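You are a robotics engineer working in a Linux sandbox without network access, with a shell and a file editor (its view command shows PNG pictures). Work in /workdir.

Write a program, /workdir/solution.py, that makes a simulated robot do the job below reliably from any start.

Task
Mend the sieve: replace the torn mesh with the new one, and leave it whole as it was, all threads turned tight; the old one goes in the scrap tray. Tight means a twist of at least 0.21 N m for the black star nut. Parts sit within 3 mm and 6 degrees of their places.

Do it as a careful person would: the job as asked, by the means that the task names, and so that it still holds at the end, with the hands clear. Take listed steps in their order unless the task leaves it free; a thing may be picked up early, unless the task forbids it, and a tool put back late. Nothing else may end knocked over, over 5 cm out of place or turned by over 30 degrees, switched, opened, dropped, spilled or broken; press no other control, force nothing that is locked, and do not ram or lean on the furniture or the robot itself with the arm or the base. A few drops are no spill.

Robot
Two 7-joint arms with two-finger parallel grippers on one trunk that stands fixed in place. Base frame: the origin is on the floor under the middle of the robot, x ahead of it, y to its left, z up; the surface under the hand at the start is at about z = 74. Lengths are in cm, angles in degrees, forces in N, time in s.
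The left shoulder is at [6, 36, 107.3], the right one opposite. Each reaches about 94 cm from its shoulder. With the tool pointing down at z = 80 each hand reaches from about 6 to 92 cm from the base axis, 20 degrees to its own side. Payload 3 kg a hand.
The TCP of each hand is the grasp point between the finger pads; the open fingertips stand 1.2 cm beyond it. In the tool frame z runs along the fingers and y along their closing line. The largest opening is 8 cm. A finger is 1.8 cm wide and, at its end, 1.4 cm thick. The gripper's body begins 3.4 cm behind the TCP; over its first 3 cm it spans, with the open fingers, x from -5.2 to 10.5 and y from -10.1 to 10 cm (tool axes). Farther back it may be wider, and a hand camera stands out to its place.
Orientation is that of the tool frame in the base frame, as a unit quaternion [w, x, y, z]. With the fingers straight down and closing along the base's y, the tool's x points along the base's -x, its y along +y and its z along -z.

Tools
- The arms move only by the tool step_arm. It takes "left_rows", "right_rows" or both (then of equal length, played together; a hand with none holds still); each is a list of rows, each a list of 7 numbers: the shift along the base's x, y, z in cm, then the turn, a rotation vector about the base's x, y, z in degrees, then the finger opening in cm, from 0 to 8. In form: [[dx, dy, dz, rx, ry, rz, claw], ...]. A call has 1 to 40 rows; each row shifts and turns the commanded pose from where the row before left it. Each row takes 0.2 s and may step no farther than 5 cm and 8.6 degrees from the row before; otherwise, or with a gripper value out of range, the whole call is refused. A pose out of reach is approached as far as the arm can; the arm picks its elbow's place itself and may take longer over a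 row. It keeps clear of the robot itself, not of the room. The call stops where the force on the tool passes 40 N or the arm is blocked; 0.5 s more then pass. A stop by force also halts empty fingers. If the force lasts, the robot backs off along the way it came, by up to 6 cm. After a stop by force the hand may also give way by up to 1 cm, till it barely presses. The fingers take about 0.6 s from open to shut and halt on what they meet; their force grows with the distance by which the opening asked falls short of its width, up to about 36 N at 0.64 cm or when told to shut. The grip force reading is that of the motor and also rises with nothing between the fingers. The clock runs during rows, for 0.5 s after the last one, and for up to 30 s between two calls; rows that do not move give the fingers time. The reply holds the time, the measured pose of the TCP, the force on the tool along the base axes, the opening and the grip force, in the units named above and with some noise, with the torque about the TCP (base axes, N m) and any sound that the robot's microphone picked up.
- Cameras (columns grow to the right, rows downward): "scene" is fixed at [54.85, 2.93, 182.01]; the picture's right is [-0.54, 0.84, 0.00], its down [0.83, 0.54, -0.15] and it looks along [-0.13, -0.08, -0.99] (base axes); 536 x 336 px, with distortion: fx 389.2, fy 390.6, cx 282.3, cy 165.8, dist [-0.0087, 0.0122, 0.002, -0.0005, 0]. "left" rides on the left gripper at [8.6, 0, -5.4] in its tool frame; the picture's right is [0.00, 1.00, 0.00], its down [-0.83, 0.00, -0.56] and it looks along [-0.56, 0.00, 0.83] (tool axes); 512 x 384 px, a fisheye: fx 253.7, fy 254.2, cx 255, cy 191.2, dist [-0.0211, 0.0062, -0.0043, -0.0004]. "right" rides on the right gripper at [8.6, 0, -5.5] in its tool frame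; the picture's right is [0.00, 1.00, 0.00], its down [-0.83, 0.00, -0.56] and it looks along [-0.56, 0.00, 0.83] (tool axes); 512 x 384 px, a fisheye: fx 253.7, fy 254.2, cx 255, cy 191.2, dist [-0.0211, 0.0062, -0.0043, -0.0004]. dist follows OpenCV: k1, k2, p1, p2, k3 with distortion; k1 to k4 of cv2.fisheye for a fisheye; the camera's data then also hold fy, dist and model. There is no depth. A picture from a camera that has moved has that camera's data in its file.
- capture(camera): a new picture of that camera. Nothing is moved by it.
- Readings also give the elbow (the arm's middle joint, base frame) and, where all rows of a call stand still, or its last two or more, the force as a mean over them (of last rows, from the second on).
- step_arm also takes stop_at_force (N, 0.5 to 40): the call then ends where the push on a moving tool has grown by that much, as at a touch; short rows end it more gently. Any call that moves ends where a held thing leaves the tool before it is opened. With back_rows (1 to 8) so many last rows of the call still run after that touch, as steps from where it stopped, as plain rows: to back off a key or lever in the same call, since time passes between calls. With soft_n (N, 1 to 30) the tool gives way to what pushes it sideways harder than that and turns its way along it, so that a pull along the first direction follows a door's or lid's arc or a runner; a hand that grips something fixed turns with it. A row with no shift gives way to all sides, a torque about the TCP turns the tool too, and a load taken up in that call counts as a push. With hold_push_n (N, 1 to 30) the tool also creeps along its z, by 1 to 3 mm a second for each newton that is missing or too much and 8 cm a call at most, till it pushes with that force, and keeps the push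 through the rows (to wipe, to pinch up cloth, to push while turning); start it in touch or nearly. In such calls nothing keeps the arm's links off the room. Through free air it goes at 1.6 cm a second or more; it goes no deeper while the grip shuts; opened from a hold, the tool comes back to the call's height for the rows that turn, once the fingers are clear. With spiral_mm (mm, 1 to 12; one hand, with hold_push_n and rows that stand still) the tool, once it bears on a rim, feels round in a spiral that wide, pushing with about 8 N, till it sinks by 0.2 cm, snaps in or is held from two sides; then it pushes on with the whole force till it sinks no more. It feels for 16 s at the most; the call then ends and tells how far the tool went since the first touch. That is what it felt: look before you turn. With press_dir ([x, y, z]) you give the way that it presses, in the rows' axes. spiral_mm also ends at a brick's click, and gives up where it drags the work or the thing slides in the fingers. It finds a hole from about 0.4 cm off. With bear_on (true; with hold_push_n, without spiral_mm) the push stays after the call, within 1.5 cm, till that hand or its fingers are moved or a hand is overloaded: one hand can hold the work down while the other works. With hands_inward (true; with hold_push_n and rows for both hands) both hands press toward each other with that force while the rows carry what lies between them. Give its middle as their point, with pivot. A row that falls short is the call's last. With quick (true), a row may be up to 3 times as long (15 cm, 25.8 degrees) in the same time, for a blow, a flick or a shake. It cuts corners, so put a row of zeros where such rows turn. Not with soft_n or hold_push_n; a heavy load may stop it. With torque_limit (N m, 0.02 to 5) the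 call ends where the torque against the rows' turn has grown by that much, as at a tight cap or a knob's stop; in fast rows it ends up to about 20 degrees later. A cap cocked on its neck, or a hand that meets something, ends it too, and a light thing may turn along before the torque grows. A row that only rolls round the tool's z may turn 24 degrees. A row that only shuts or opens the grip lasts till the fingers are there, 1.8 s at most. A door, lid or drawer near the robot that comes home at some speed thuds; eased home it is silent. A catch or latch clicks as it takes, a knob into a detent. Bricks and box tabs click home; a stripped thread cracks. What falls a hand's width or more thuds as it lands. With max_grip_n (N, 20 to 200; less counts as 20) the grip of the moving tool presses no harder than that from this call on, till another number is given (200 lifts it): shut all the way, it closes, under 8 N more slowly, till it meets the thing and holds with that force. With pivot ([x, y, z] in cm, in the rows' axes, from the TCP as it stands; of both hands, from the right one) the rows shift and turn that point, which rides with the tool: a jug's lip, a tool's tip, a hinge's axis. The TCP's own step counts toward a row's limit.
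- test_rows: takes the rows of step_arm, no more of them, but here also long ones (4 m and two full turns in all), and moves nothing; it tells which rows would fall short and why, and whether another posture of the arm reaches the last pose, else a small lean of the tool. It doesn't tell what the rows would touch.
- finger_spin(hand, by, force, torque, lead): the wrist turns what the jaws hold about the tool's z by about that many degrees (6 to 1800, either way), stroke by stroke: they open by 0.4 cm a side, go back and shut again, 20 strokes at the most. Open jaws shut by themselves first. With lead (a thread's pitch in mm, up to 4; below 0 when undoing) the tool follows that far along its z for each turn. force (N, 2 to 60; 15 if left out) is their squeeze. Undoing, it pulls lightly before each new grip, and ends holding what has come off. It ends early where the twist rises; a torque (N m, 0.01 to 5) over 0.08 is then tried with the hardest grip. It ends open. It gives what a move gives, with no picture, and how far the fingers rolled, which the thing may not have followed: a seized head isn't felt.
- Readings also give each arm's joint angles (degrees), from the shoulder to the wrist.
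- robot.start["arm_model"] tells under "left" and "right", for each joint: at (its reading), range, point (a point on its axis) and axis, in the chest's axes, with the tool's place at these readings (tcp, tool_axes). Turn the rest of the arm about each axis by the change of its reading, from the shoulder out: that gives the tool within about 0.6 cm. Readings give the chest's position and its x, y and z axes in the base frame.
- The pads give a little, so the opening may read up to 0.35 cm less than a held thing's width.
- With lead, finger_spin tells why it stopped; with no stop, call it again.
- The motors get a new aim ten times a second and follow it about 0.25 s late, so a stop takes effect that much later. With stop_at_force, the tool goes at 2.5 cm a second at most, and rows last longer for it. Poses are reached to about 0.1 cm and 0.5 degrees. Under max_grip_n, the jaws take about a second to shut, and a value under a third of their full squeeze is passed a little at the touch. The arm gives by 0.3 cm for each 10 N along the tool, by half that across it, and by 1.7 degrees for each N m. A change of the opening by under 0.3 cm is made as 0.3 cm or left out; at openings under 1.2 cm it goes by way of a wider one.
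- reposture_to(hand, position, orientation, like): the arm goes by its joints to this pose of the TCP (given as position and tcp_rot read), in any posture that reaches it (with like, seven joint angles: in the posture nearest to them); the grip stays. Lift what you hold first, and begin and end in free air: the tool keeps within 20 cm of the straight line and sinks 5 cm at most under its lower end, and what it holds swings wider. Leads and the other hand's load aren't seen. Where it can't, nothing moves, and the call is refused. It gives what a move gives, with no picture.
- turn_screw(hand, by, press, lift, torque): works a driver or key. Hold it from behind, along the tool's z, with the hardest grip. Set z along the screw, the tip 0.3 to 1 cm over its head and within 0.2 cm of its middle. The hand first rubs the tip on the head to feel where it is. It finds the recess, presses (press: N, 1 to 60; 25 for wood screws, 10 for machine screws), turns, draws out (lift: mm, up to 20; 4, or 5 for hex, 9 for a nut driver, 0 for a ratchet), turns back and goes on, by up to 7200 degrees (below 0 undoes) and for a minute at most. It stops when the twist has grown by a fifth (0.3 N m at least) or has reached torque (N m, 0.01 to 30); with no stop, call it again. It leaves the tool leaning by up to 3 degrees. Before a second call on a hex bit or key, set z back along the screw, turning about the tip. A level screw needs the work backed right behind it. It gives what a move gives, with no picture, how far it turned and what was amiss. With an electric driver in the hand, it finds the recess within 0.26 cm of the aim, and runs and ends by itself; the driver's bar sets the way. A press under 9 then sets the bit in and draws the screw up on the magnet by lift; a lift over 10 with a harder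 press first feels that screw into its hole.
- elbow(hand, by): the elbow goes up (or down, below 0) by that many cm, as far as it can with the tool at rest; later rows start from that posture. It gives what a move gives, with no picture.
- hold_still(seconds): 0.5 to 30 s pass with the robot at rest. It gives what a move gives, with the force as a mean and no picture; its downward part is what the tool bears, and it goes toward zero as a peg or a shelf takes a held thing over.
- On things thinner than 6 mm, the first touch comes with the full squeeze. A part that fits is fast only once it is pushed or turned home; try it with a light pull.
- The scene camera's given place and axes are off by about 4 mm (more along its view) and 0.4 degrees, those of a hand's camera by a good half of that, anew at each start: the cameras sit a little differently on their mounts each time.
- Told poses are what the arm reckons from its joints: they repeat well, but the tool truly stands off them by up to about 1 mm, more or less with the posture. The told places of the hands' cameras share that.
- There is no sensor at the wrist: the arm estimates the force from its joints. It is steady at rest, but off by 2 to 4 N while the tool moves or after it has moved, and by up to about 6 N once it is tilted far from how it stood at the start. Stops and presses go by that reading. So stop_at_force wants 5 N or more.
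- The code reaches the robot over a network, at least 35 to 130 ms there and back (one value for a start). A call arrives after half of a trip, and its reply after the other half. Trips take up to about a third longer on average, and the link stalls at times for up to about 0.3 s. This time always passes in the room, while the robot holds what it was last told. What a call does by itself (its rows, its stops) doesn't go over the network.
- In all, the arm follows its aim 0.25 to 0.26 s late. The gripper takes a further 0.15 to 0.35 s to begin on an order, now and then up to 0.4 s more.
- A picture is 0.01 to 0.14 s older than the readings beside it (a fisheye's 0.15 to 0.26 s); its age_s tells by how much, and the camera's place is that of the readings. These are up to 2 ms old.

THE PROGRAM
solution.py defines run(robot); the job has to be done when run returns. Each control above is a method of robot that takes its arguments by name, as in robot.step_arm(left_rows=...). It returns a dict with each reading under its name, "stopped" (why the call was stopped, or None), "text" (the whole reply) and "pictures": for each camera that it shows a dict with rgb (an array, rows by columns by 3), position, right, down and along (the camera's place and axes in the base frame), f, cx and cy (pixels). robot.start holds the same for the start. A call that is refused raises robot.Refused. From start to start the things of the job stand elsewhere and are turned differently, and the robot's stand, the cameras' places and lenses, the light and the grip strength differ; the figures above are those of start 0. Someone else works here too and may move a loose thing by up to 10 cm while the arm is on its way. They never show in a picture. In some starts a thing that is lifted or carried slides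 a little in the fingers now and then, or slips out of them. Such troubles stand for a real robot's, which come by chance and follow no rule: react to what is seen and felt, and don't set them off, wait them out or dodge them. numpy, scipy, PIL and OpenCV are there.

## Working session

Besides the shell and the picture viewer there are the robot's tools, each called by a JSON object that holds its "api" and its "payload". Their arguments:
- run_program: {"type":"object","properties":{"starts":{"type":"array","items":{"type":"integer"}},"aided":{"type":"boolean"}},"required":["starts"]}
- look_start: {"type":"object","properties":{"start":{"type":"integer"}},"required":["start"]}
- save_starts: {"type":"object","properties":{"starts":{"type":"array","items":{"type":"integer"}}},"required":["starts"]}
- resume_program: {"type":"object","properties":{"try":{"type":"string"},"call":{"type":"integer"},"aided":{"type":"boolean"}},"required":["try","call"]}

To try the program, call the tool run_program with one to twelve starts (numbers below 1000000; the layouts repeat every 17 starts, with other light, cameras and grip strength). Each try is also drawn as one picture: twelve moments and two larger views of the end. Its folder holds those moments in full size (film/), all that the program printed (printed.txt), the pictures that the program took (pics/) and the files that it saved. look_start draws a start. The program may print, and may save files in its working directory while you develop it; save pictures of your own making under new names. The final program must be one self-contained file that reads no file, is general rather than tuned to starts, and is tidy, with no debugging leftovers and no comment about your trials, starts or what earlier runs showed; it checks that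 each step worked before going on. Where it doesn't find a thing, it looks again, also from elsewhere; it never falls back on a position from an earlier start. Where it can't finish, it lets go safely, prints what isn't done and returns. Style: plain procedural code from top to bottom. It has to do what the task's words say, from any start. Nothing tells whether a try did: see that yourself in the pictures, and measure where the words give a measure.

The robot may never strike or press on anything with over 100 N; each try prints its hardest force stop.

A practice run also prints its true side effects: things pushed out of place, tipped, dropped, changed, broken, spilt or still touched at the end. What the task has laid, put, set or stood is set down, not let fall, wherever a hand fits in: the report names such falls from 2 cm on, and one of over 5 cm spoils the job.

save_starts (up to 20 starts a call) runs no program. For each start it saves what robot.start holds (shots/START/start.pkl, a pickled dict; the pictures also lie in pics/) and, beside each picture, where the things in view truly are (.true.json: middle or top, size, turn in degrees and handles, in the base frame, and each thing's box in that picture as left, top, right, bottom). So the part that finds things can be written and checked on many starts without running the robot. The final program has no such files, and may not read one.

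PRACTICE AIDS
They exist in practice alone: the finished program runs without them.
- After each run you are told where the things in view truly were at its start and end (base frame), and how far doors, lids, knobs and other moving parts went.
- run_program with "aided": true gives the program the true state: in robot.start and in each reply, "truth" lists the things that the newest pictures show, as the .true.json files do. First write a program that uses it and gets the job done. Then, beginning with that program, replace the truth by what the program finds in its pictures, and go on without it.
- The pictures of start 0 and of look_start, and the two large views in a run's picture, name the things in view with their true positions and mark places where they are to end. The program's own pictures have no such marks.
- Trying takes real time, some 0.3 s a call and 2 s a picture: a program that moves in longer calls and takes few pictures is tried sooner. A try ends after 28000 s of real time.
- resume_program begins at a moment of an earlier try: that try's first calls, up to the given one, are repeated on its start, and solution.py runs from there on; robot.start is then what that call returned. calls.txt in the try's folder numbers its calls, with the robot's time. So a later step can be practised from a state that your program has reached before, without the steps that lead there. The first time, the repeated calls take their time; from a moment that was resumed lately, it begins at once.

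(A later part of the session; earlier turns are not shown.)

```bash
cd /workdir && ls && cat mk.sh && wc -l dev/src/*.py
```

```text
__pycache__
dev
mk.sh
mont.py
pics
runs
shots
solution.py
start0
view
#!/bin/sh
cd /workdir
if [ "$1" = final ]; then cat dev/src/[a-y]_*.py > solution.py; else cat dev/src/[a-z]_*.py $1 > solution.py; fi
python -m py_compile solution.py && wc -l solution.py
  267 dev/src/a_model.py
  223 dev/src/b_vision.py
  197 dev/src/c_arms.py
  251 dev/src/d_world.py
  173 dev/src/e_plan.py
  449 dev/src/f_job.py
   65 dev/src/z_debug.py
 1625 total
```

```bash
cd /workdir && cat dev/src/a_model.py dev/src/b_vision.py
```

```text
"""Mend the sieve: take it apart, swap the torn mesh for the new one and put it together again.

Poses are 4 x 4 matrices, in cm. A thing's pose stands at its foot, with x along its long side. A hand's pose
stands at its TCP, with z up the wrist, y along the closing line and x away from the camera.
"""
import math
import time
from itertools import islice

import cv2
import numpy as np
from scipy.optimize import least_squares
from scipy.spatial.transform import Rotation

TABLE = 74.0
STUD = 10.1             # a stud's distance from the middle of the sieve
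STUD_TOP = 9.2
PITCH = 0.125           # of the studs' thread
THREAD = 2160           # degrees from the thread's beginning to a seated nut
RIDE = 0.7              # a free nut rests this much over its seat
SAFE = 88.0             # at this height of the TCP the empty fingers clear everything
REACH = 78.5            # from the shoulder, with the fingers pointing down
UPPER_ARM, FOREARM, HAND = 32.66, 39.28, 20.7
SIDE = {'left': 1, 'right': -1}
X, Y, Z = np.eye(3)
inv = np.linalg.inv


class Mishap(Exception):
    """A step went wrong in a way that allows another attempt."""


class GiveUp(Exception):
    """The job cannot be finished."""


# ---------------------------------------------------------------- poses

def pose(x=0.0, y=0.0, z=0.0, yaw=0.0):
    c, s = math.cos(math.radians(yaw)), math.sin(math.radians(yaw))
    return np.array([[c, -s, 0, x], [s, c, 0, y], [0, 0, 1, z], [0, 0, 0, 1.0]])


def nudged(T, step):
    """T, shifted by step[:3] and turned by the rotation vector step[3:] (degrees) in its own axes."""
    D = np.eye(4)
    D[:3, :3] = cv2.Rodrigues(np.radians(np.asarray(step[3:], float)))[0]
    D[:3, 3] = step[:3]
    return T @ D


def tipped(angle):
    """A turn about y, which leans z toward x."""
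    return nudged(pose(), [0, 0, 0, 0, angle, 0])


def gap(A, B):
    """The step that nudges A onto B."""
    D = inv(A) @ B
    return np.r_[D[:3, 3], Rotation.from_matrix(D[:3, :3]).as_rotvec(degrees=True)]


def carry(T, points):
    return np.asarray(points, float) @ T[:3, :3].T + T[:3, 3]


def raised(T, height):
    return pose(z=height) @ T


def yaw_of(T):
    return math.degrees(math.atan2(T[1, 0] - T[0, 1], T[0, 0] + T[1, 1]))


def tilt_of(T):
    return math.degrees(math.acos(min(1.0, max(-1.0, T[2, 2]))))


def apart(A, B):
    return float(np.linalg.norm(A[:2, 3] - B[:2, 3]))


def wrap(angle):
    return (angle + 180) % 360 - 180


# ---------------------------------------------------------------- shapes
# A shape holds points along its edges and boxes for its bulk. A row of its edges is: point, direction,
# the normals of the two faces that meet there, and the radius by which the edge is rounded.

def edge(a, b, n1, n2, step, radius=0.0):
    a, b = np.array(a, float), np.array(b, float)
    length = np.linalg.norm(b - a)
    count = max(1, int(length / step))
    return [[*(a + (b - a) * (i + 0.5) / count), *((b - a) / length), *n1, *n2, radius] for i in range(count)]


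def prism(corners, z0, z1, step, parts='top foot sides', hole=False):
    corners = np.array(corners, float)
    sides = np.roll(corners, -1, 0) - corners
    normals = np.c_[sides[:, 1], -sides[:, 0], 0 * sides[:, 0]] / np.linalg.norm(sides, axis=1)[:, None]
    normals *= -1 if hole else 1
    rows = []
    for i, (p, q) in enumerate(zip(corners, corners + sides)):
        if 'top' in parts:
            rows += edge([*p, z1], [*q, z1], Z, normals[i], step)
        if 'foot' in parts:
            rows += edge([*p, z0], [*q, z0], -Z, normals[i], step)
        if 'sides' in parts:
            rows += edge([*p, z0], [*p, z1], normals[i - 1], normals[i], step, 1e-4 * (len(corners) > 4))
    return rows


def rect(x0, x1, y0, y1):
    return [(x0, y0), (x1, y0), (x1, y1), (x0, y1)]


def ring(x, radius, count, lobe=0.0):
    angles = np.arange(count) * 2 * np.pi / count
    radii = radius - lobe * np.cos(6 * angles)
    return np.c_[x + radii * np.cos(angles), radii * np.sin(angles)]


def underside(radius, count):
    """A circle that shows only from below."""
    return [[*row[:9], *-Z, 0.0] for row in prism(ring(0, radius, count), 0, 0, 1, 'foot')]


def rounded_box(box, radius, step):
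    lo, hi = np.array(box[::2]) + radius, np.array(box[1::2]) - radius
    rows = []
    for k in np.flatnonzero(hi - lo > 0.05):
        i, j = (k + 1) % 3, (k + 2) % 3
        for si, sj in ((-1, -1), (-1, 1), (1, -1), (1, 1)):
            a = lo.copy()
            a[i], a[j] = (hi if si > 0 else lo)[i], (hi if sj > 0 else lo)[j]
            rows += edge(a, a + (hi - lo) * np.eye(3)[k], si * np.eye(3)[i], sj * np.eye(3)[j], step, radius)
    return rows


def walls(x, y, xi, yi, z0, z1):
    return [(-x, -xi, -y, y, z0, z1), (xi, x, -y, y, z0, z1), (-x, x, -y, -yi, z0, z1), (-x, x, yi, y, z0, z1)]


def lattice(xs, ys, z):
    return np.array([(x, y, z) for x in xs for y in ys], float)


def shape(rows, boxes, **more):
    boxes = np.array(boxes, float).reshape(-1, 3, 2)
    return dict(rows=np.array(rows), lo=boxes[:, :, 0] + 0.04, hi=boxes[:, :, 1] - 0.04, **more)


# A colour is the middle and the spread of: brightness, red less green, green less blue, all against the table.
WOOD = ((1.0, 0.2, 0.28), (0.6, 0.25, 0.15))
GREEN = ((0.7, -0.42, 0.36), (0.7, 0.28, 0.35))
BLACK = ((0.25, 0.0, 0.03), (0.35, 0.25, 0.3))
RED = ((0.7, 1.1, 0.08), (0.6, 0.55, 0.3))
GAUZE = ((0.7, 0.3, 0.08), (0.8, 0.9, 0.4))


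def base_shape():
    rows = prism(rect(-12, 12, -8, 8), 0, 3.5, 0.41) + prism(rect(-8.2, 8.2, -6.1, 6.1), 0, 3.5, 0.47, 'top', True)
    boxes = walls(12, 8, 8.2, 6.1, 0, 3.5)
    for s in (-1, 1):
        x = s * STUD
        rows += rounded_box((x - 0.39, x + 0.39, -0.39, 0.39, 6.1, STUD_TOP), 0.39, 0.27)
        rows += prism(ring(x, 0.35, 12), 0, STUD_TOP, 1, 'top')
        rows += edge((-7.7, s * 5.4, 2), (7.7, s * 5.4, 2), Z, -s * Y, 0.47)
        boxes.append((x - 0.4, x + 0.4, -0.4, 0.4, 0, STUD_TOP))
    return shape(rows, boxes, top=3.5, period=180, colour=WOOD, face=lattice(range(-11, 12, 2), (-7, 7), 3.5))


def clamp_shape():
    rows = prism(rect(-12, 12, -8, 8), 0, 2.4, 0.41) + prism(rect(-8.2, 8.2, -5.4, 5.4), 0, 2.4, 0.47, 'top', True)
    boxes = walls(12, 8, 8.2, 6.1, 0, 2.4) + walls(12, 8, 8.2, 5.4, 1.5, 2.4)[2:]
    for s in (-1, 1):
        rows += prism(ring(s * STUD, 0.5, 16), 0, 2.4, 1, 'top', True)
        for q in (-1, 1):
            rib = (*sorted((s * 8.6, s * 11.7)), *sorted((q * 2.6, q * 3.1)), 2.4, 2.9)
            rows += prism(rect(*rib[:4]), 2.4, 2.9, 0.37, 'top')
            boxes.append(rib)
    return shape(rows, boxes, top=2.4, period=180, colour=WOOD, face=lattice(range(-11, 12, 2), (-6.7, 6.7), 2.4))


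def mesh_shape():
    rows = prism(rect(-8.05, 8.05, -5.95, 5.95), 0, 3, 0.43)
    rows += prism(rect(-7.77, 7.77, -5.67, 5.67), 0.1, 3, 0.43, 'top foot', True)
    boxes = walls(8.05, 5.95, 7.77, 5.67, 0, 3) + [(-8, 8, -5.9, 5.9, -0.1, 0)]
    return shape(rows, boxes, top=3.0, period=180, colour=GAUZE, face=lattice(range(-6, 7, 3), (-4, 0, 4), 0.2))


def tray_shape():
    rows = prism(rect(-11.9, 11.9, -9.4, 9.4), 0, 3.5, 0.43, 'top foot')
    return shape(rows, walls(11.9, 9.4, 11.6, 9.1, 0, 3.5), top=3.5, period=180, colour=RED,
                 face=lattice(range(-10, 11, 4), (-7.5, 0, 7.5), 0.4))


def handle_shape():
    plate, bar = (-1.6, 3.4, -2.5, 2.5, 0, 1.4), (3.4, 4.8, -2.5, 2.5, 0, 2.8)
    rows = prism(rect(*plate[:4]), 0, 1.4, 0.21) + rounded_box(bar, 0.42, 0.21)
    rows += prism(ring(0, 0.5, 16), 0, 1.4, 1, 'top', True) + underside(0.5, 16)
    face = lattice((-1.1, 0, 1.2, 2.5, 4.1), (-2, -1, 1, 2), 1.4)
    face[-4:, 2] = 2.8
    return shape(rows, [plate, bar], top=1.4, period=360, colour=GREEN, face=face)


def nut_shape():
    rows = prism(ring(0, 1.446, 36, 0.06), 0.63, 1.6, 0.3, 'foot sides')
    rows += prism(ring(0, 1.316, 36, 0.06), 0, 1.6, 0.3, 'top') + prism(ring(0, 0.42, 16), 0, 1.6, 1, 'top', True)
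    rows += prism(ring(0, 0.9, 24), 0, 0.4, 0.13, 'sides') + underside(0.9, 24) + underside(0.4, 16)
    boxes = [(-x, x, -y, y, 0.63, 1.6) for x, y in ((0.95, 0.95), (1.25, 0.5), (0.5, 1.25))]
    return shape(rows, boxes, top=1.6, period=60, colour=BLACK, face=np.c_[ring(0, 1.0, 12), np.full(12, 1.3)])


def gripper_shape(width, body=()):
    """The fingers, which widen toward the top, and the boxes of the body."""
    boxes = [(-1.1, 1.1, *sorted((s * (width / 2 + inner), s * (width / 2 + outer))), low, high) for s in (-1, 1)
             for inner, outer, low, high in ((-0.1, 1.5, -1.3, 1.2), (0.3, 2.1, 1.0, 2.0), (0.6, 2.8, 1.5, 4.0))]
    return shape([], [*boxes, *body])


def joined(parts):
    """One shape of several (shape, pose) that stand square; it is searched for by the last one's top."""
    rows, lo, hi = [], [], []
    for part, T in parts:
        r = part['rows']
        rows.append(np.c_[carry(T, r[:, :3]), (r[:, 3:12].reshape(-1, 3) @ T[:3, :3].T).reshape(-1, 9), r[:, 12]])
        a, b = carry(T, part['lo']), carry(T, part['hi'])
        lo.append(np.minimum(a, b))
        hi.append(np.maximum(a, b))
    return dict(part, rows=np.vstack(rows), lo=np.vstack(lo), hi=np.vstack(hi), top=part['top'] + T[2, 3],
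                face=carry(T, part['face']))


SHAPES = dict(base=base_shape(), clamp=clamp_shape(), mesh=mesh_shape(), tray=tray_shape(), handle=handle_shape(),
              nut=nut_shape())
KIND = {'base frame': 'base', 'scrap tray': 'tray', 'torn mesh': 'mesh', 'new mesh': 'mesh', 'clamp frame': 'clamp',
        'first handle': 'handle', 'second handle': 'handle', 'first nut': 'nut', 'second nut': 'nut'}
SEATS = {'torn mesh': pose(z=2.0), 'new mesh': pose(z=2.0), 'clamp frame': pose(z=3.5),
         'first handle': pose(STUD, 0, 5.9), 'second handle': pose(-STUD, 0, 5.9, 180),
         'first nut': pose(STUD, 0, 7.3), 'second nut': pose(-STUD, 0, 7.3, 180)}
BASE, TRAY = 'base frame', 'scrap tray'
NUTS, HANDLES = ('first nut', 'second nut'), ('first handle', 'second handle')
UNDER = dict(zip(NUTS, HANDLES))
LEANING = pose(1.9) @ tipped(8) @ pose(-1.9)    # a loose handle tips over the clamp frame's edge

# How each kind is gripped: the hand's poses on it, the opening to come with, and the widths that show it is held.
GRIPS = dict(
    nut=([pose(z=1.55, yaw=a) for a in range(0, 360, 30)], 4.0, (2.5, 3.1)),
    handle=([pose(0.3, 0, 1.9, a) for a in (0, 180)], 6.0, (4.6, 6.6)),
    clamp=([pose(0, y, 2.6, a) for y in (-6.7, 6.7) for a in (0, 180)], 3.7, (2.25, 2.8)),
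    mesh=([pose(0, y, 3.0, a) @ pose(1.0) for y in (-5.8, 5.8) for a in (0, 180)], 1.8, (0.08, 0.6)))
BODY = [(-5.2, 3.4, -10.1, 10.1, 3.4, 12), (-10.5, -7, -4, 4, 4.6, 12), (-10.5, 5.2, -10.1, 10.1, 5.7, 12),
        (-9, 9, -9, 9, 14, 30)]
# For the parts that can topple: the middle, and the tilt at which they rest upside down.
TOPPLING = dict(nut=((0, 0, 0.9), 180), handle=((1.6, 0, 0.9), 164))
ROLL = -30      # the hand's lean as it begins to roll such a part over; it ends at 55 degrees to the other side
# How far over its resting place each kind first meets the sieve.
ENTRY = dict(nut=STUD_TOP - 7.3 - RIDE, handle=STUD_TOP - 5.9, clamp=STUD_TOP - 3.5, mesh=1.5)


def lowest(kind, T):
    rows = SHAPES[kind]['rows']
    return (carry(T, rows[:, :3])[:, 2] - rows[:, 12]).min()


# ---------------------------------------------------------------- pictures

def make_view(picture, cast=None):
    """A picture, its camera and its gradients; cast is the table's colour in this camera."""
    T = np.eye(4)
    T[:3, :3] = Rotation.from_matrix(np.c_[picture['right'], picture['down'], picture['along']]).as_matrix()
    T[:3, 3] = picture['position']
    rgb = np.asarray(picture['rgb'], np.float32)
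    pixels = rgb[::4, ::4].reshape(-1, 3) + 1
    pixels = pixels[pixels.min(1) >= np.percentile(pixels.min(1), 45)]
    vivid = 1 - pixels.min(1) / pixels.max(1)
    grey = np.median(pixels[vivid <= np.percentile(vivid, 60)], 0)
    if cast is not None:
        grey = cast * grey.mean() / cast.mean()
    r, g, b = cv2.split(rgb)
    mix = cv2.GaussianBlur(cv2.merge([(r + g + b) / 3, 0.8 * (r - g), 0.8 * (g - b)]), (0, 0), 0.6)
    r, g, b = cv2.split(cv2.GaussianBlur(rgb, (0, 0), 1.0) / grey.astype(np.float32))
    light = (r + g + b) / 3
    return dict(T=T, f=np.array([picture['f'], picture['fy']]), c=np.array([picture['cx'], picture['cy']]),
                k=np.array(picture['dist']), fisheye=picture['model'] == 'fisheye', grey=grey, mix=mix,
                tint=cv2.merge([light, (r - g) / (light + 0.05), (g - b) / (light + 0.05)]),
                gx=cv2.Sobel(mix, -1, 1, 0, scale=1 / 8), gy=cv2.Sobel(mix, -1, 0, 1, scale=1 / 8),
                light=cv2.GaussianBlur(mix[..., 0], (0, 0), 2.0), blockers=[], side=None)


def project(view, points):
    c = (points - view['T'][:3, 3]) @ view['T'][:3, :3]
    k = view['k']
    if view['fisheye']:
        r = np.hypot(c[..., 0], c[..., 1]) + 1e-9
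        angle = np.minimum(np.arctan2(r, c[..., 2]), 1.5)
        s = angle * angle
        xy = c[..., :2] * (angle * (1 + s * (k[0] + s * (k[1] + s * (k[2] + s * k[3])))) / r)[..., None]
    else:
        x, y = c[..., 0] / c[..., 2], c[..., 1] / c[..., 2]
        s = x * x + y * y
        g = 1 + s * (k[0] + s * (k[1] + s * k[4]))
        xy = np.stack([x * g + 2 * k[2] * x * y + k[3] * (s + 2 * x * x),
                       y * g + 2 * k[3] * x * y + k[2] * (s + 2 * y * y)], -1)
    return xy * view['f'] + view['c']


def in_picture(view, uv, margin=4):
    """Inside the picture and, for a hand's camera, inside the lens's circle and clear of the gripper's body."""
    h, w = view['light'].shape
    ok = (uv[..., 0] > margin) & (uv[..., 0] < w - 1 - margin) & (uv[..., 1] > margin) & (uv[..., 1] < h - 1 - margin)
    if view['fisheye']:
        du, dv = uv[..., 0] - view['c'][0], uv[..., 1] - view['c'][1]
        ok &= (np.hypot(du, dv) < 262 - margin) & (dv < 165 - 0.00088 * du * du)
    return ok


def hidden(view, points, others):
    """Which points lie behind the fingers or behind one of the others, given as (shape, pose)."""
    out = np.zeros(len(points), bool)
    for part, T in [*others, *view['blockers']]:
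        eye = carry(inv(T), view['T'][:3, 3])
        ray = carry(inv(T), points) - eye
        ray = np.where(abs(ray) < 1e-9, 1e-9, ray)[:, None]
        a, b = (part['lo'] - eye) / ray, (part['hi'] - eye) / ray
        near, far = np.minimum(a, b).max(2), np.maximum(a, b).min(2)
        out |= ((near < far) & (near < 1) & (near > 0)).any(1)
    return out


def sample(image, uv):
    at = uv.astype(np.float32).reshape(len(uv), -1, 2)
    out = cv2.remap(image, at, None, cv2.INTER_LINEAR, borderMode=cv2.BORDER_REPLICATE)
    return out.reshape(uv.shape[:-1] + image.shape[2:])


def likeness(view, uv, colour):
    """From 0 to 1: how well the picture matches a colour at these pixels."""
    return np.exp(-0.5 * (((sample(view['tint'], uv) - colour[0]) / colour[1]) ** 2).sum(-1))


def outline(view, part, T, others):
    """The edge points that the camera sees of a shape at T, and their directions, in the shape's axes."""
    rows = part['rows']
    points, along, n1, n2, radius = rows[:, :3], rows[:, 3:6], rows[:, 6:9], rows[:, 9:12], rows[:, 12:]
    ray = carry(inv(T), view['T'][:3, 3]) - points
    ray /= np.linalg.norm(ray, axis=1)[:, None]
    a, b = (ray * n1).sum(1), (ray * n2).sum(1)
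    keep = np.where(radius[:, 0] > 0, a * b < 0, np.maximum(a, b) > 0.02) & (abs((ray * along).sum(1)) < 0.96)
    out = np.cross(along, ray)
    out *= (np.sign((out * (n1 + n2)).sum(1)) / (np.linalg.norm(out, axis=1) + 1e-9))[:, None]
    points = points + radius * out
    keep = np.flatnonzero(keep & in_picture(view, project(view, carry(T, points))))
    keep = keep[~hidden(view, carry(T, (points + 0.3 * radius * out)[keep]), [(part, T), *others])]
    return points[keep], along[keep]


def profiles(view, T, points, along, reach):
    """For each edge point: its pixel, the edge's normal, and the strengths and offsets of edges along that normal."""
    uv = project(view, carry(T, points))
    ahead = project(view, carry(T, points + 0.02 * along)) - uv
    ahead /= np.linalg.norm(ahead, axis=1)[:, None] + 1e-9
    normal = np.c_[-ahead[:, 1], ahead[:, 0]]
    steps = np.arange(-reach - 1, reach + 1.01, 0.5)
    at = uv[:, None, None] + steps[:, None, None] * normal[:, None, None]
    at = at + np.array([-1.5, 0, 1.5])[:, None] * ahead[:, None, None]
    gx, gy = sample(view['gx'], at).mean(2), sample(view['gy'], at).mean(2)
    across = np.linalg.norm(gx * normal[:, None, :1] + gy * normal[:, None, 1:], axis=2)
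    askew = np.linalg.norm(gx * ahead[:, None, :1] + gy * ahead[:, None, 1:], axis=2)
    grain = 1.0 + 0.012 * sample(view['light'], at[:, :, 1])
    before, middle, after = across[:, :-4], across[:, 2:-2], across[:, 4:]
    strength = np.clip((across - askew) / grain - 0.7, 0, None)[:, 2:-2]
    strength = strength / (strength + 1.0) * ((middle >= across[:, 1:-3]) & (middle > across[:, 3:-1]))
    peak = 0.5 * (before - after) / np.minimum(before - 2 * middle + after, -1e-6)
    return uv, normal, strength, steps[2:-2] + np.clip(peak, -0.5, 0.5)


def slopes(view, T, points, uv, normal):
    """How many pixels each edge point moves along its normal for a unit of each of the six nudges."""
    moved = [project(view, carry(nudged(T, 0.01 * unit), points)) for unit in np.eye(6)]
    return ((np.array(moved) - uv) * normal).sum(2).T / 0.01


def guesses(view, part, T, spread, others):
    """The three poses near T that lay most of the outline on edges, by a random search that narrows down."""
    points, along = outline(view, part, T, others)
    if len(points) < 10:
        return []
    every = max(1, len(points) // 130)
    points, along = points[::every], along[::every]
    J = (slopes(view, T, points, *profiles(view, T, points, along, 0)[:2]) * spread).T
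    reach = int(np.clip(2.5 * np.percentile(np.linalg.norm(J, axis=0), 90), 4, 45))
    strength = profiles(view, T, points, along, reach)[2].astype(np.float32)
    values, axes = np.linalg.eigh(J @ J.T / len(points))
    random = np.random.default_rng(0)
    tries = np.r_[np.zeros((1, 6)), 1.2 * random.normal(size=(3000, 6))]
    for blur in (2.5, 1.8, 1.3, 0.9):
        soft = strength.copy()
        for k in range(1, int(5 * blur)):
            fall = math.exp(-0.125 * (k / blur) ** 2)
            soft[:, k:] = np.maximum(soft[:, k:], fall * strength[:, :-k])
            soft[:, :-k] = np.maximum(soft[:, :-k], fall * strength[:, k:])
        soft = np.pad(soft, ((0, 0), (1, 1)))
        column = np.clip(np.rint(2 * (tries @ J + reach) + 1), 0, soft.shape[1] - 1).astype(int)
        score = soft[np.arange(len(points)), column].mean(1) - 0.002 * (tries ** 2).sum(1)
        best = []
        for step in tries[np.argsort(-score)[:400]]:
            if len(best) < 12 and (not best or (((step - np.array(best)) @ J) ** 2).mean(1).min() > 0.64 * blur ** 2):
                best.append(step)
        jitter = random.normal(size=(len(best), 120, 6)) * np.minimum(0.6, 0.45 * blur / np.sqrt(abs(values) + 1e-9))
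        jitter[:, 0] = 0
        tries = (np.array(best)[:, None] + jitter @ axes.T).reshape(-1, 6)
    return [nudged(T, step * spread) for step in best[:3]]


def fit(view, part, T, expected, spread, others):
    """Draws the outline at T onto the nearest edges. Returns the pose and the share of the outline that fits."""
    for reach in (3, 2, 2):
        points, along = outline(view, part, T, others)
        if len(points) < 20:
            return T, 0.0
        uv, normal, strength, offset = profiles(view, T, points, along, reach)
        nearest = np.arange(len(uv)), (strength * np.exp(-0.5 * (offset / (0.8 * reach)) ** 2)).argmax(1)
        strength, offset = strength[nearest], offset[nearest]
        J, strayed, step = slopes(view, T, points, uv, normal), gap(expected, T), np.zeros(6)
        for _ in range(4):
            miss = J @ step - offset
            weight = strength / (1 + (2 * miss / reach) ** 2) ** 2 / 4
            step -= np.linalg.solve(J.T @ (J * weight[:, None]) + np.diag(spread ** -2.0),
                                    J.T @ (weight * miss) + (strayed + step) / spread ** 2)
        T = nudged(T, step)
    return T, float(np.mean(np.minimum(1, 1.5 * strength) * np.exp(-0.5 * ((J @ step - offset) / 0.8) ** 2)))


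def locate(view, part, expected, spread, others=()):
    """The pose of a shape that stands within about spread of where it is expected, and a score from 0 to 1."""
    spread = np.array(spread, float)
    fits = [fit(view, part, T, expected, spread, others) for T in guesses(view, part, expected, spread, others)]
    return max(fits, key=lambda found: found[1], default=(expected, 0.0))


def colour_share(view, part, T, others):
    """From 0 to 1: whether the top of a shape at T has its colour."""
    face = carry(T, part['face'])
    uv = project(view, face)
    uv = uv[in_picture(view, uv) & ~hidden(view, face, others)]
    if len(uv) < 3:
        return 0.5
    share = likeness(view, uv, part['colour']).mean() / 0.3
    if part['colour'] == BLACK:     # unlike a shadow or the gauze, a black thing stands out from all round it
        around = uv.mean(0) + ring(0, 2.1 * view['f'][0] / np.linalg.norm(face.mean(0) - view['T'][:3, 3]), 24)
        inner, outer = np.median(sample(view['tint'], uv), 0), sample(view['tint'], around)
        contrast = outer[:, 0] / (inner[0] + 0.01) + np.linalg.norm(outer[:, 1:] - inner[1:], axis=1)
        share = min(share, np.median(contrast) - 0.8)
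    return float(np.clip(share, 0, 1))


def candidates(view, part, ground, radius):
    """Rough poses, with scores, for a shape that stands on the plane of the pose ground, within radius of it."""
    rows = part['rows']
    rows = rows[(abs(rows[:, 2] - part['top']) < 0.1) & (rows[:, 8] > 0.9)]
    size = np.hypot(*part['face'][:, :2].T).max() + 3
    cell, turn = (0.2, 15) if size < 8 else (0.35, 5)
    steps, half = np.arange(-radius - size, radius + size, cell), int(size / cell) + 2
    plane = np.stack([*np.meshgrid(steps, steps), np.full((len(steps),) * 2, part['top'])], -1)
    uv = project(view, carry(ground, plane))
    seen = in_picture(view, uv)
    pixels = cell * view['f'][0] / np.linalg.norm(carry(ground, part['top'] * Z) - view['T'][:3, 3])
    flat = sample(cv2.GaussianBlur(view['mix'], (0, 0), max(0.3, 0.35 * pixels)), uv)
    gx, gy = cv2.Sobel(flat, -1, 1, 0, scale=1 / 8), cv2.Sobel(flat, -1, 0, 1, scale=1 / 8)
    weight = seen / ((gx * gx + gy * gy).sum(2) + (1.5 + 0.02 * flat[..., 0]) ** 2)
    maps = (gx * gx - gy * gy).sum(2) * weight, 2 * (gx * gy).sum(2) * weight, seen * likeness(view, uv, part['colour'])
    maps = [cv2.GaussianBlur(m.astype(np.float32), (0, 0), 0.8) for m in maps]
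    yaws, scores = range(0, part['period'], turn), []
    for yaw in yaws:
        R = pose(yaw=yaw)[:2, :2]
        nx, ny = R @ rows[:, 9:11].T
        scores.append(0)
        for image, points, value in zip(maps, (rows, rows, part['face']), (nx * nx - ny * ny, 2 * nx * ny, 0.4)):
            kernel = np.zeros((2 * half + 1,) * 2, np.float32)
            column, row = np.rint(points[:, :2] @ R.T / cell).astype(int).T + half
            np.add.at(kernel, (row, column), value / len(points))
            scores[-1] = scores[-1] + cv2.filter2D(image, -1, kernel, borderType=cv2.BORDER_CONSTANT)
    best, which = np.max(scores, 0), np.argmax(scores, 0)
    peaks = np.argwhere((best >= cv2.dilate(best, np.ones((9, 9)))) & (best > 0.25))
    return [(best[i, j], ground @ pose(*plane[i, j, :2], 0, yaws[which[i, j]])) for i, j in peaks]
```

```bash
cd /workdir && cat dev/src/c_arms.py dev/src/d_world.py
```

```text
# ---------------------------------------------------------------- the arms

link = {}       # the robot and its last reply
arms = {}       # for each hand: the pose it is at, the pose and opening it was told, and its camera's mount
things = {}     # name -> pose, in the axes of what carries the thing
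carrier = {}    # name -> the base frame, a hand, or None for the room
lost = set()    # things that have to be searched for
tight = set()   # nuts that are tight
turned = {}     # nut -> degrees that it has been turned since it was tight or was put on


def take_reply(reply):
    link['reply'] = reply
    for side, arm in arms.items():
        w, x, y, z = reply[side + '_tcp_rot']
        arm['at'] = np.eye(4)
        arm['at'][:3, :3] = Rotation.from_quat([x, y, z, w]).as_matrix() @ np.diag([-1, 1, -1])
        arm['at'][:3, 3] = reply[side + '_position']


def reading(side, name):
    return link['reply'][f'{side}_{name}']


def shoulder(side):
    return pose(6, 36 * SIDE[side])


def bearing(side, T):
    x, y = T[:2, 3] - shoulder(side)[:2, 3]
    return math.degrees(math.atan2(y, x))


def wrist(side, T):
    """The wrist's angle from the middle of its range; it can go 150 degrees either way."""
    return wrap(yaw_of(T) - bearing(side, T) + 45 * SIDE[side])


def with_wrist(side, T, angle):
    """The upright hand pose at the place of T with this wrist angle."""
    return pose(*T[:3, 3], bearing(side, T) - 45 * SIDE[side] + angle)


def spin_between(side, A, B):
    return bearing(side, B) + wrist(side, B) - bearing(side, A) - wrist(side, A)


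def rows_to(side, T, step=4.5):
    """Rows along the straight line to T, which turn the way round that the wrist allows."""
    arm = arms[side]
    shift, spin = T[:3, 3] - arm['aim'][:3, 3], spin_between(side, arm['aim'], T)
    lean = Rotation.from_matrix((pose(yaw=-spin) @ T)[:3, :3] @ arm['aim'][:3, :3].T).as_rotvec(degrees=True)
    count = math.ceil(max(1, np.linalg.norm(shift) / step, (abs(spin) + np.linalg.norm(lean)) / 8.3))
    turns = [Rotation.from_rotvec(spin * share * Z, degrees=True) * Rotation.from_rotvec(lean * share, degrees=True)
             for share in np.linspace(0, 1, count + 1)]
    arm['aim'] = T
    return [[*shift / count, *(b * a.inv()).as_rotvec(degrees=True), arm['opening']] for a, b in zip(turns, turns[1:])]


def roll_rows(side, angle, shift=(0, 0, 0)):
    """Rows that roll the upright hand round its own axis. Rows that hardly shift may roll three times as far."""
    arm, count = arms[side], math.ceil(max(1, abs(angle) / 23.5, min(10, abs(angle) / 8.3) * np.any(shift)))
    arm['aim'] = pose(*shift) @ arm['aim'] @ pose(yaw=angle)
    return [[*np.divide(shift, count), 0, 0, angle / count, arm['opening']]] * count


def finger_rows(side, opening):
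    arms[side]['opening'] = opening
    return [[0, 0, 0, 0, 0, 0, opening]]


def load_of(side):
    return next((name for name in things if carrier[name] == side), None)


def play(side, rows, **options):
    """Runs rows. Returns whether they were stopped, which is a mishap unless the options ask for a stop."""
    stopped = None
    while rows and not stopped:
        take_reply(link['robot'].step_arm(**{side + '_rows': np.array(rows[:40], float).tolist()}, **options))
        rows, stopped = rows[40:], link['reply']['stopped']
    arm, name = arms[side], load_of(side)
    short = np.linalg.norm(arm['at'][:3, 3] - arm['aim'][:3, 3]) > 0.8
    arm['aim'] = (arm['at'] if stopped or short else arm['aim']).copy()
    arm['aim'][:3, 3] = np.clip(arm['aim'][:3, 3], arm['at'][:3, 3] - 0.1, arm['at'][:3, 3] + 0.1)
    if name and reading(side, 'gripper_width') < GRIPS[KIND[name]][2][0]:
        T = where(name)
        things[name], carrier[name] = pose(*T[:2, 3], TABLE, yaw_of(T)), None
        lost.add(name)
        raise Mishap(f'the {name} slipped out of the fingers')
    if (stopped or short) and not options:
        raise Mishap(stopped or f'the {side} hand fell short')
    return bool(stopped)


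def move(side, T, step=4.5, **options):
    return play(side, rows_to(side, T, step), **options)


def trimmed(side, T):
    """T, with an allowance for how far the arm stands off what it was told."""
    return T @ inv(arms[side]['at']) @ arms[side]['aim']


def lower(side, T):
    """Goes down to T till something is felt. Returns the height that is left."""
    left = math.inf
    for _ in range(4):
        touched = move(side, T, 0.5, stop_at_force=7)
        before, left = left, arms[side]['at'][2, 3] - T[2, 3]
        if not touched or left < 0.3 or before - left < 0.2:
            break
    return left


def wiggle(side, depth, radius):
    """Goes down by depth in a narrow helix, twisting a little, so that a part finds its way in."""
    top, rows = arms[side]['aim'], []
    for share in np.linspace(0, 1, 33)[1:]:
        angle, r = 8 * math.pi * share, radius * min(1, 6 * share, 6 * (1 - share))
        shift = pose(r * math.cos(angle), r * math.sin(angle), -depth * share)
        rows += rows_to(side, shift @ top @ pose(yaw=4 * r * math.sin(0.75 * angle)))
    play(side, rows, stop_at_force=14)


def clear_height(side):
    """The height of the TCP at which the hand, with what it holds, clears the sieve."""
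    name = load_of(side)
    if not name:
        return SAFE
    return TABLE + STUD_TOP + 1.3 + arms[side]['at'][2, 3] - lowest(KIND[name], where(name))


def rise(side, more=0.0):
    """Goes straight up till the hand, with what it holds, clears the sieve."""
    height = clear_height(side) + more - arms[side]['aim'][2, 3]
    if height > 0.1:
        move(side, raised(arms[side]['aim'], height), 1.5 if load_of(side) else 3)


def posture(side, T):
    """The joint angles that bring the upright hand to T with the elbow on top."""
    T = T @ pose(z=HAND)
    out, up = apart(shoulder(side), T) - 8.8, T[2, 3] - 107.3
    a, b, c = UPPER_ARM, FOREARM, math.hypot(out, up)
    cosines = np.array([(a * a + c * c - b * b) / (2 * a * c), (a * a + b * b - c * c) / (2 * a * b)])
    at_shoulder, at_elbow = np.degrees(np.arccos(np.clip(cosines, -1, 1)))
    lift, bend = 75.4 - math.degrees(math.atan2(up, out)) - at_shoulder, 206.7 - at_elbow
    return [-SIDE[side] * bearing(side, T), lift, 0, bend, 0, 180 - lift - bend, SIDE[side] * wrist(side, T) - 45]


def swing(side, T):
    """Goes to T, or over it, by the joints. This brings the elbow back on top, but the hand may sink by 5 cm."""
    rise(side, 5)
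    T = raised(T, max(0.0, clear_height(side) + 5 - T[2, 3]))
    x, y, z, w = Rotation.from_matrix(T[:3, :3] @ np.diag([-1, 1, -1])).as_quat()
    try:
        take_reply(link['robot'].reposture_to(hand=side, position=T[:3, 3].tolist(), orientation=[w, x, y, z],
                                              like=posture(side, T)))
        arms[side]['aim'] = arms[side]['at']
    except link['robot'].Refused:
        pass
    move(side, T)


def crooked(side):
    """Whether long rolls of the wrist have dragged the elbow aside. With a load, the arm puts up with more."""
    return abs(reading(side, 'joint angles')[2]) > (60 if load_of(side) else 42)


def resting(side):
    return pose(31, 32 * SIDE[side], 120)


def at_rest(side):
    return np.linalg.norm(arms[side]['aim'][:3, 3] - resting(side)[:3, 3]) < 1


def rest(side):
    if not at_rest(side):
        swing(side, resting(side))


def travel(side, T, opening=None):
    """Up, across and down to T, with the other arm out of the way."""
    rest('right' if side == 'left' else 'left')
    rise(side)
    if opening is not None:
        arms[side]['opening'] = opening
    step = 3 if load_of(side) else 4.5
    if not (at_rest(side) or crooked(side)):
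        move(side, raised(T, max(0.0, clear_height(side) - T[2, 3])), step)
    if at_rest(side) or crooked(side):
        swing(side, T)
    move(side, T, step)


# ---------------------------------------------------------------- where things are

GOOD = 0.48     # the least score of a thing that is really there
SURE = 0.64     # under this score, a match may be only a part of the thing
LEANS = [lean for angle in (-30, -15, 15, 30) for lean in ((angle, 0), (0, angle))]     # of a part that has fallen


def frame_of(name):
    parent = carrier[name]
    return arms[parent]['at'] if parent in SIDE else where(parent) if parent else np.eye(4)


def where(name):
    return frame_of(name) @ things[name]


def hand_over(name, parent):
    """From now on the thing goes with parent."""
    T = where(name)
    carrier[name] = parent
    things[name] = inv(frame_of(name)) @ T


def others(*names):
    return [(SHAPES[KIND[name]], where(name)) for name in things if name not in names and name not in lost]


def model_of(name):
    """A thing's shape, and the others that may hide it. The base frame is seen with the parts that sit fast on it."""
    if name != BASE:
        return SHAPES[KIND[name]], others(name)
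    names = [part for part in (*(UNDER[nut] for nut in sorted(tight)), 'clamp frame') if carrier[part] == BASE]
    parts = [(SHAPES[KIND[part]], things[part]) for part in names]
    if 'clamp frame' in names:
        return joined([(SHAPES['base'], pose()), *parts]), others(BASE, *names)
    return SHAPES['base'], others(BASE)


def view_of(camera, picture):
    if camera == 'scene':
        return make_view(picture)
    arm = arms[camera]
    view = make_view(picture, arm['cast'])
    arm['at'] = view['T'] @ inv(arm['told mount'])
    view.update(side=camera, T=arm['at'] @ arm['mount'],
                blockers=[(gripper_shape(reading(camera, 'gripper_width')), arm['at'])])
    return view


def look(camera):
    time.sleep(0.4)     # a picture is older than its reading, so the arm has to stand still first
    return view_of(camera, link['robot'].capture(camera=camera)['pictures'][camera])


def spread_of(name, shift, height=0.05, tilt=0.05):
    """How far a thing may be off: shift sideways, with a turn to match its size, and in height and tilt."""
    turn = 20 if KIND[name] == 'nut' else shift * (15 if KIND[name] == 'handle' else 6)
    return [shift, shift, height, tilt, tilt, min(turn, 20)]


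def see(view, name, *spread):
    """Corrects a thing's pose from a picture. Returns whether the thing is there, and does not fit better nearby."""
    T = where(name)
    if name in (BASE, TRAY):
        T = pose(*T[:2, 3], TABLE, yaw_of(T))
    part, hiders = model_of(name)
    T, score = locate(view, part, T, spread_of(name, *spread), hiders)
    if KIND[name] == 'nut' and carrier[name] == BASE:
        score += 0.17       # its own shadow and the stud hide a part of its outline
    if GOOD <= score < SURE and carrier[name] is None:
        rival, better = search(view, name, T, 12)
        if better > score + 0.12 and apart(rival, T) > 0.5:
            return False
    if score >= GOOD:
        things[name] = inv(frame_of(name)) @ T
    return score >= GOOD


def must_see(view, name, *spread):
    if not see(view, name, *spread):
        lost.add(name)
        raise Mishap(f'the {name} is not where it was')


def see_load(view, name):
    """Corrects the pose of a held thing, which may have slid or turned in the fingers. Returns the score."""
    hand, (part, hiders) = arms[carrier[name]]['at'], model_of(name)
    pivot = pose(*inv(things[name])[:3, 3])
    part, held = joined([(part, inv(pivot))]), where(name) @ pivot
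    near, far = [0.12, 0.08, 0.08, 0.7, 0.7, 0.7], [0.5, 0.15, 0.5, 3, 7, 2]
    if KIND[name] == 'nut':
        near, far = [0.12, 0.12, 0.08, 0.7, 0.7, 20], [0.4, 0.4, 0.4, 5, 5, 20]
    T, score = fit(view, part, held, held, np.array(near), hiders)
    for spread in (near, far):
        slid, better = locate(view, part, held, spread, hiders)
        if better > score + 0.05:
            T, score = slid, better
    if score < GOOD - 0.05:
        raise Mishap(f'the {name} cannot be made out in the fingers')
    things[name] = inv(hand) @ T @ inv(pivot)
    return score


def within(points, lo, hi):
    return ((points[:, None] > lo) & (points[:, None] < hi)).all(2).any(1)


def possible(name, T):
    """Whether a part at T stays out of the table and out of the other things."""
    points = carry(T, SHAPES[KIND[name]]['rows'][:, :3])
    inside = sum(within(carry(inv(P), points), part['lo'] + 0.5, part['hi'] - 0.5).sum() for part, P in others(name))
    return lowest(KIND[name], T) > TABLE - 1.0 and inside < 0.02 * len(points)


def lying(kind, tilt, turn):
    """A nut or handle that is turned about its z and tipped toward -x, with its middle over the origin."""
    T = tipped(-tilt) @ pose(yaw=turn) @ inv(pose(*TOPPLING[kind][0]))
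    return raised(T, -lowest(kind, T))


def best_fit(view, name, poses, spread):
    part, hiders = model_of(name)
    hiders = [] if name == BASE else hiders
    fits = [locate(view, part, T, spread, hiders) for T in poses]
    fits = [(T, score * colour_share(view, part, T, hiders)) for T, score in fits
            if name in (BASE, TRAY) or possible(name, T) and not taken(name, T)]
    return max(fits, key=score_of, default=(None, 0.0))


def score_of(found):
    return found[1]


def taken(name, T):
    """Whether the thing's twin is known to lie there."""
    return any(apart(T, where(other)) < 1.7 * SHAPES[KIND[name]]['hi'][:, 1].max() for other in things
               if other != name and KIND[other] == KIND[name] and other not in lost)


def search_toppled(view, name, near, radius):
    """Tries each way that a nut or handle can topple, on the best patches of its colour. Returns pose and score."""
    kind, steps = KIND[name], np.arange(-radius, radius, 0.3)
    ground = carry(pose(*near[:2, 3]), lattice(steps, steps, TABLE + 0.3))
    for part, T in others(name):
        flat = carry(inv(T), ground)[:, :2]
        for lo, hi in zip(part['lo'], part['hi']):
            ground[:, 2] = np.maximum(ground[:, 2], (T[2, 3] + hi[2]) * within(flat, [lo[:2]], [hi[:2]]))
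    middles = ground + 1.3 * Z
    uv = project(view, middles).reshape(len(steps), -1, 2)
    seen = in_picture(view, uv) & ~hidden(view, middles, others(name)).reshape(len(steps), -1)
    patch, size = seen * likeness(view, uv, SHAPES[kind]['colour']) ** 2, SHAPES[kind]['hi'][:, 1].max() / 0.5
    patch = cv2.GaussianBlur(patch, (0, 0), size) - cv2.GaussianBlur(patch, (0, 0), 3 * size)
    peaks = np.flatnonzero((patch >= cv2.dilate(patch, np.ones((7, 7)))) & (patch > max(0.1, 0.5 * patch.max())))
    peaks = [i for i in peaks[np.argsort(-patch.ravel()[peaks])] if not taken(name, pose(*ground[i]))][:4]
    ways = [(90, turn) for turn in range(0, SHAPES[kind]['period'], 90)] + [(TOPPLING[kind][1], 0)]
    poses = [pose(*ground[i], yaw) @ lying(kind, *way) for i in peaks for way in ways for yaw in range(0, 360, 30)]
    return best_fit(view, name, poses, [0.6, 0.6, 0.6, 9, 9, 15])


def search(view, name, near, radius, leans=((0, 0),)):
    """The likeliest pose in a picture of a thing that may be anywhere within radius of a pose, and its score."""
    flat = name in (BASE, TRAY)
    levels = (0.0,) if flat else (0.6, 2.2, 3.8) if KIND[name] == 'mesh' else (0.4, 2.2, 3.8, 6.0, 8.0)
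    grounds = [nudged(pose(*near[:2, 3], TABLE + level, yaw_of(near)), [0, 0, 0, *lean, 0])
               for level in levels for lean in leans]
    found = [c for ground in grounds for c in candidates(view, model_of(name)[0], ground, radius)]
    found = [T for _, T in sorted(found, key=lambda c: -c[0]) if not taken(name, T)]
    return best_fit(view, name, found[:4 if flat else 8 + 2 * len(leans)],
                    spread_of(name, 0.5, *((0.3, 0.4) if flat else (0.7, 5))))


def viewpoint(side, T, angle, height):
    """A pose within reach from which the hand's camera looks at T, with this wrist angle."""
    view = with_wrist(side, pose(*T[:2, 3], height), angle) @ pose(-2.5)
    out = view[:3, 3] - shoulder(side)[:3, 3]
    view[:2, 3] -= out[:2] * max(0.0, 1 - (REACH - 5) / np.linalg.norm(out[:2]))
    view[0, 3], view[1, 3] = max(view[0, 3], 35), np.clip(view[1, 3], -30, 55)
    return view


def nearest_hand(T):
    busy = [side for side in SIDE if load_of(side)]
    return busy[0] if busy else 'left' if apart(shoulder('left'), T) < REACH + 5 else 'right'


def find(name):
    """Searches for a thing round its last place, from more and more sides, and checks each find from close by."""
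    last = where(name)
    side = nearest_hand(last)
    ready(side)
    start = float(np.clip(wrist(side, arms[side]['aim']), -130, 130))
    places = [(0, 0, start, 93), (0, 0, wrap(start + 150) * 0.7, 97), None]
    places += [(x, y, angle, 102) for x, y, angle in ((-12, 0, -120), (0, 20, 0), (12, 0, 120), (0, -20, 0))]
    for place in places:
        if place:
            travel(side, viewpoint(side, pose(*place[:2]) @ last, *place[2:]))
            view = look(side)
        else:
            rest(side)
            view = look('scene')
        radius = 16 if place is places[0] else 35
        found = [search(view, name, last, radius)]
        if found[0][1] < SURE + 0.1 and name not in (BASE, TRAY):
            found.append(search(view, name, last, 8, LEANS))
        if KIND[name] in TOPPLING:
            found.append(search_toppled(view, name, last, radius))
        T, score = max(found, key=score_of)
        if score < GOOD:
            continue
        if SHAPES[KIND[name]]['period'] == 180 and abs(wrap(yaw_of(T) - yaw_of(last))) > 90:
            T = T @ pose(yaw=180)
        things[name], carrier[name] = T, None
        angle = wrist(side, arms[side]['aim'])
        height = SAFE + (0 if KIND[name] in ('nut', 'handle') else 4)
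        travel(side, viewpoint(side, T, angle - math.copysign(60, angle), height))
        if see(look(side), name, 0.7, *((0.05, 0.05) if name in (BASE, TRAY) else (0.6, 4))):
            lost.discard(name)
            return
    raise GiveUp(f'the {name} cannot be found')


def calibrate(side):
    """Works out where the camera really sits on the hand, from views of the sieve all round. Returns the views."""
    arm, views, seen = arms[side], [], []
    for angle in (115, 0, -115):
        travel(side, viewpoint(side, where(BASE), angle * SIDE[side], 96), 8.0)
        views.append(look(side))
        must_see(views[-1], BASE, 0.8, 0.5, 0.6)
        seen.append((arm['at'], inv(views[-1]['T']) @ where(BASE)))
    start = where(BASE)

    def misses(x):
        base = pose(x[6], x[7], TABLE, x[8])
        gaps = [gap(base, hand @ nudged(arm['told mount'], x[:6]) @ T) for hand, T in seen]
        return np.r_[(np.array(gaps) / [0.04, 0.04, 0.04, 0.3, 0.3, 0.1]).ravel(), x[:6] / 0.3]

    result = least_squares(misses, np.r_[np.zeros(6), start[:2, 3], yaw_of(start)])
    if abs(result.fun).max() > 5:
        raise Mishap('the views of the sieve disagree')
    arm.update(mount=nudged(arm['told mount'], result.x[:6]), ready=True)
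    things[BASE] = pose(*result.x[6:8], TABLE, result.x[8])
    for view, (hand, _) in zip(views, seen):
        view['T'] = hand @ arm['mount']
    return views


def ready(side):
    if not arms[side]['ready'] and BASE not in lost:
        calibrate(side)
```

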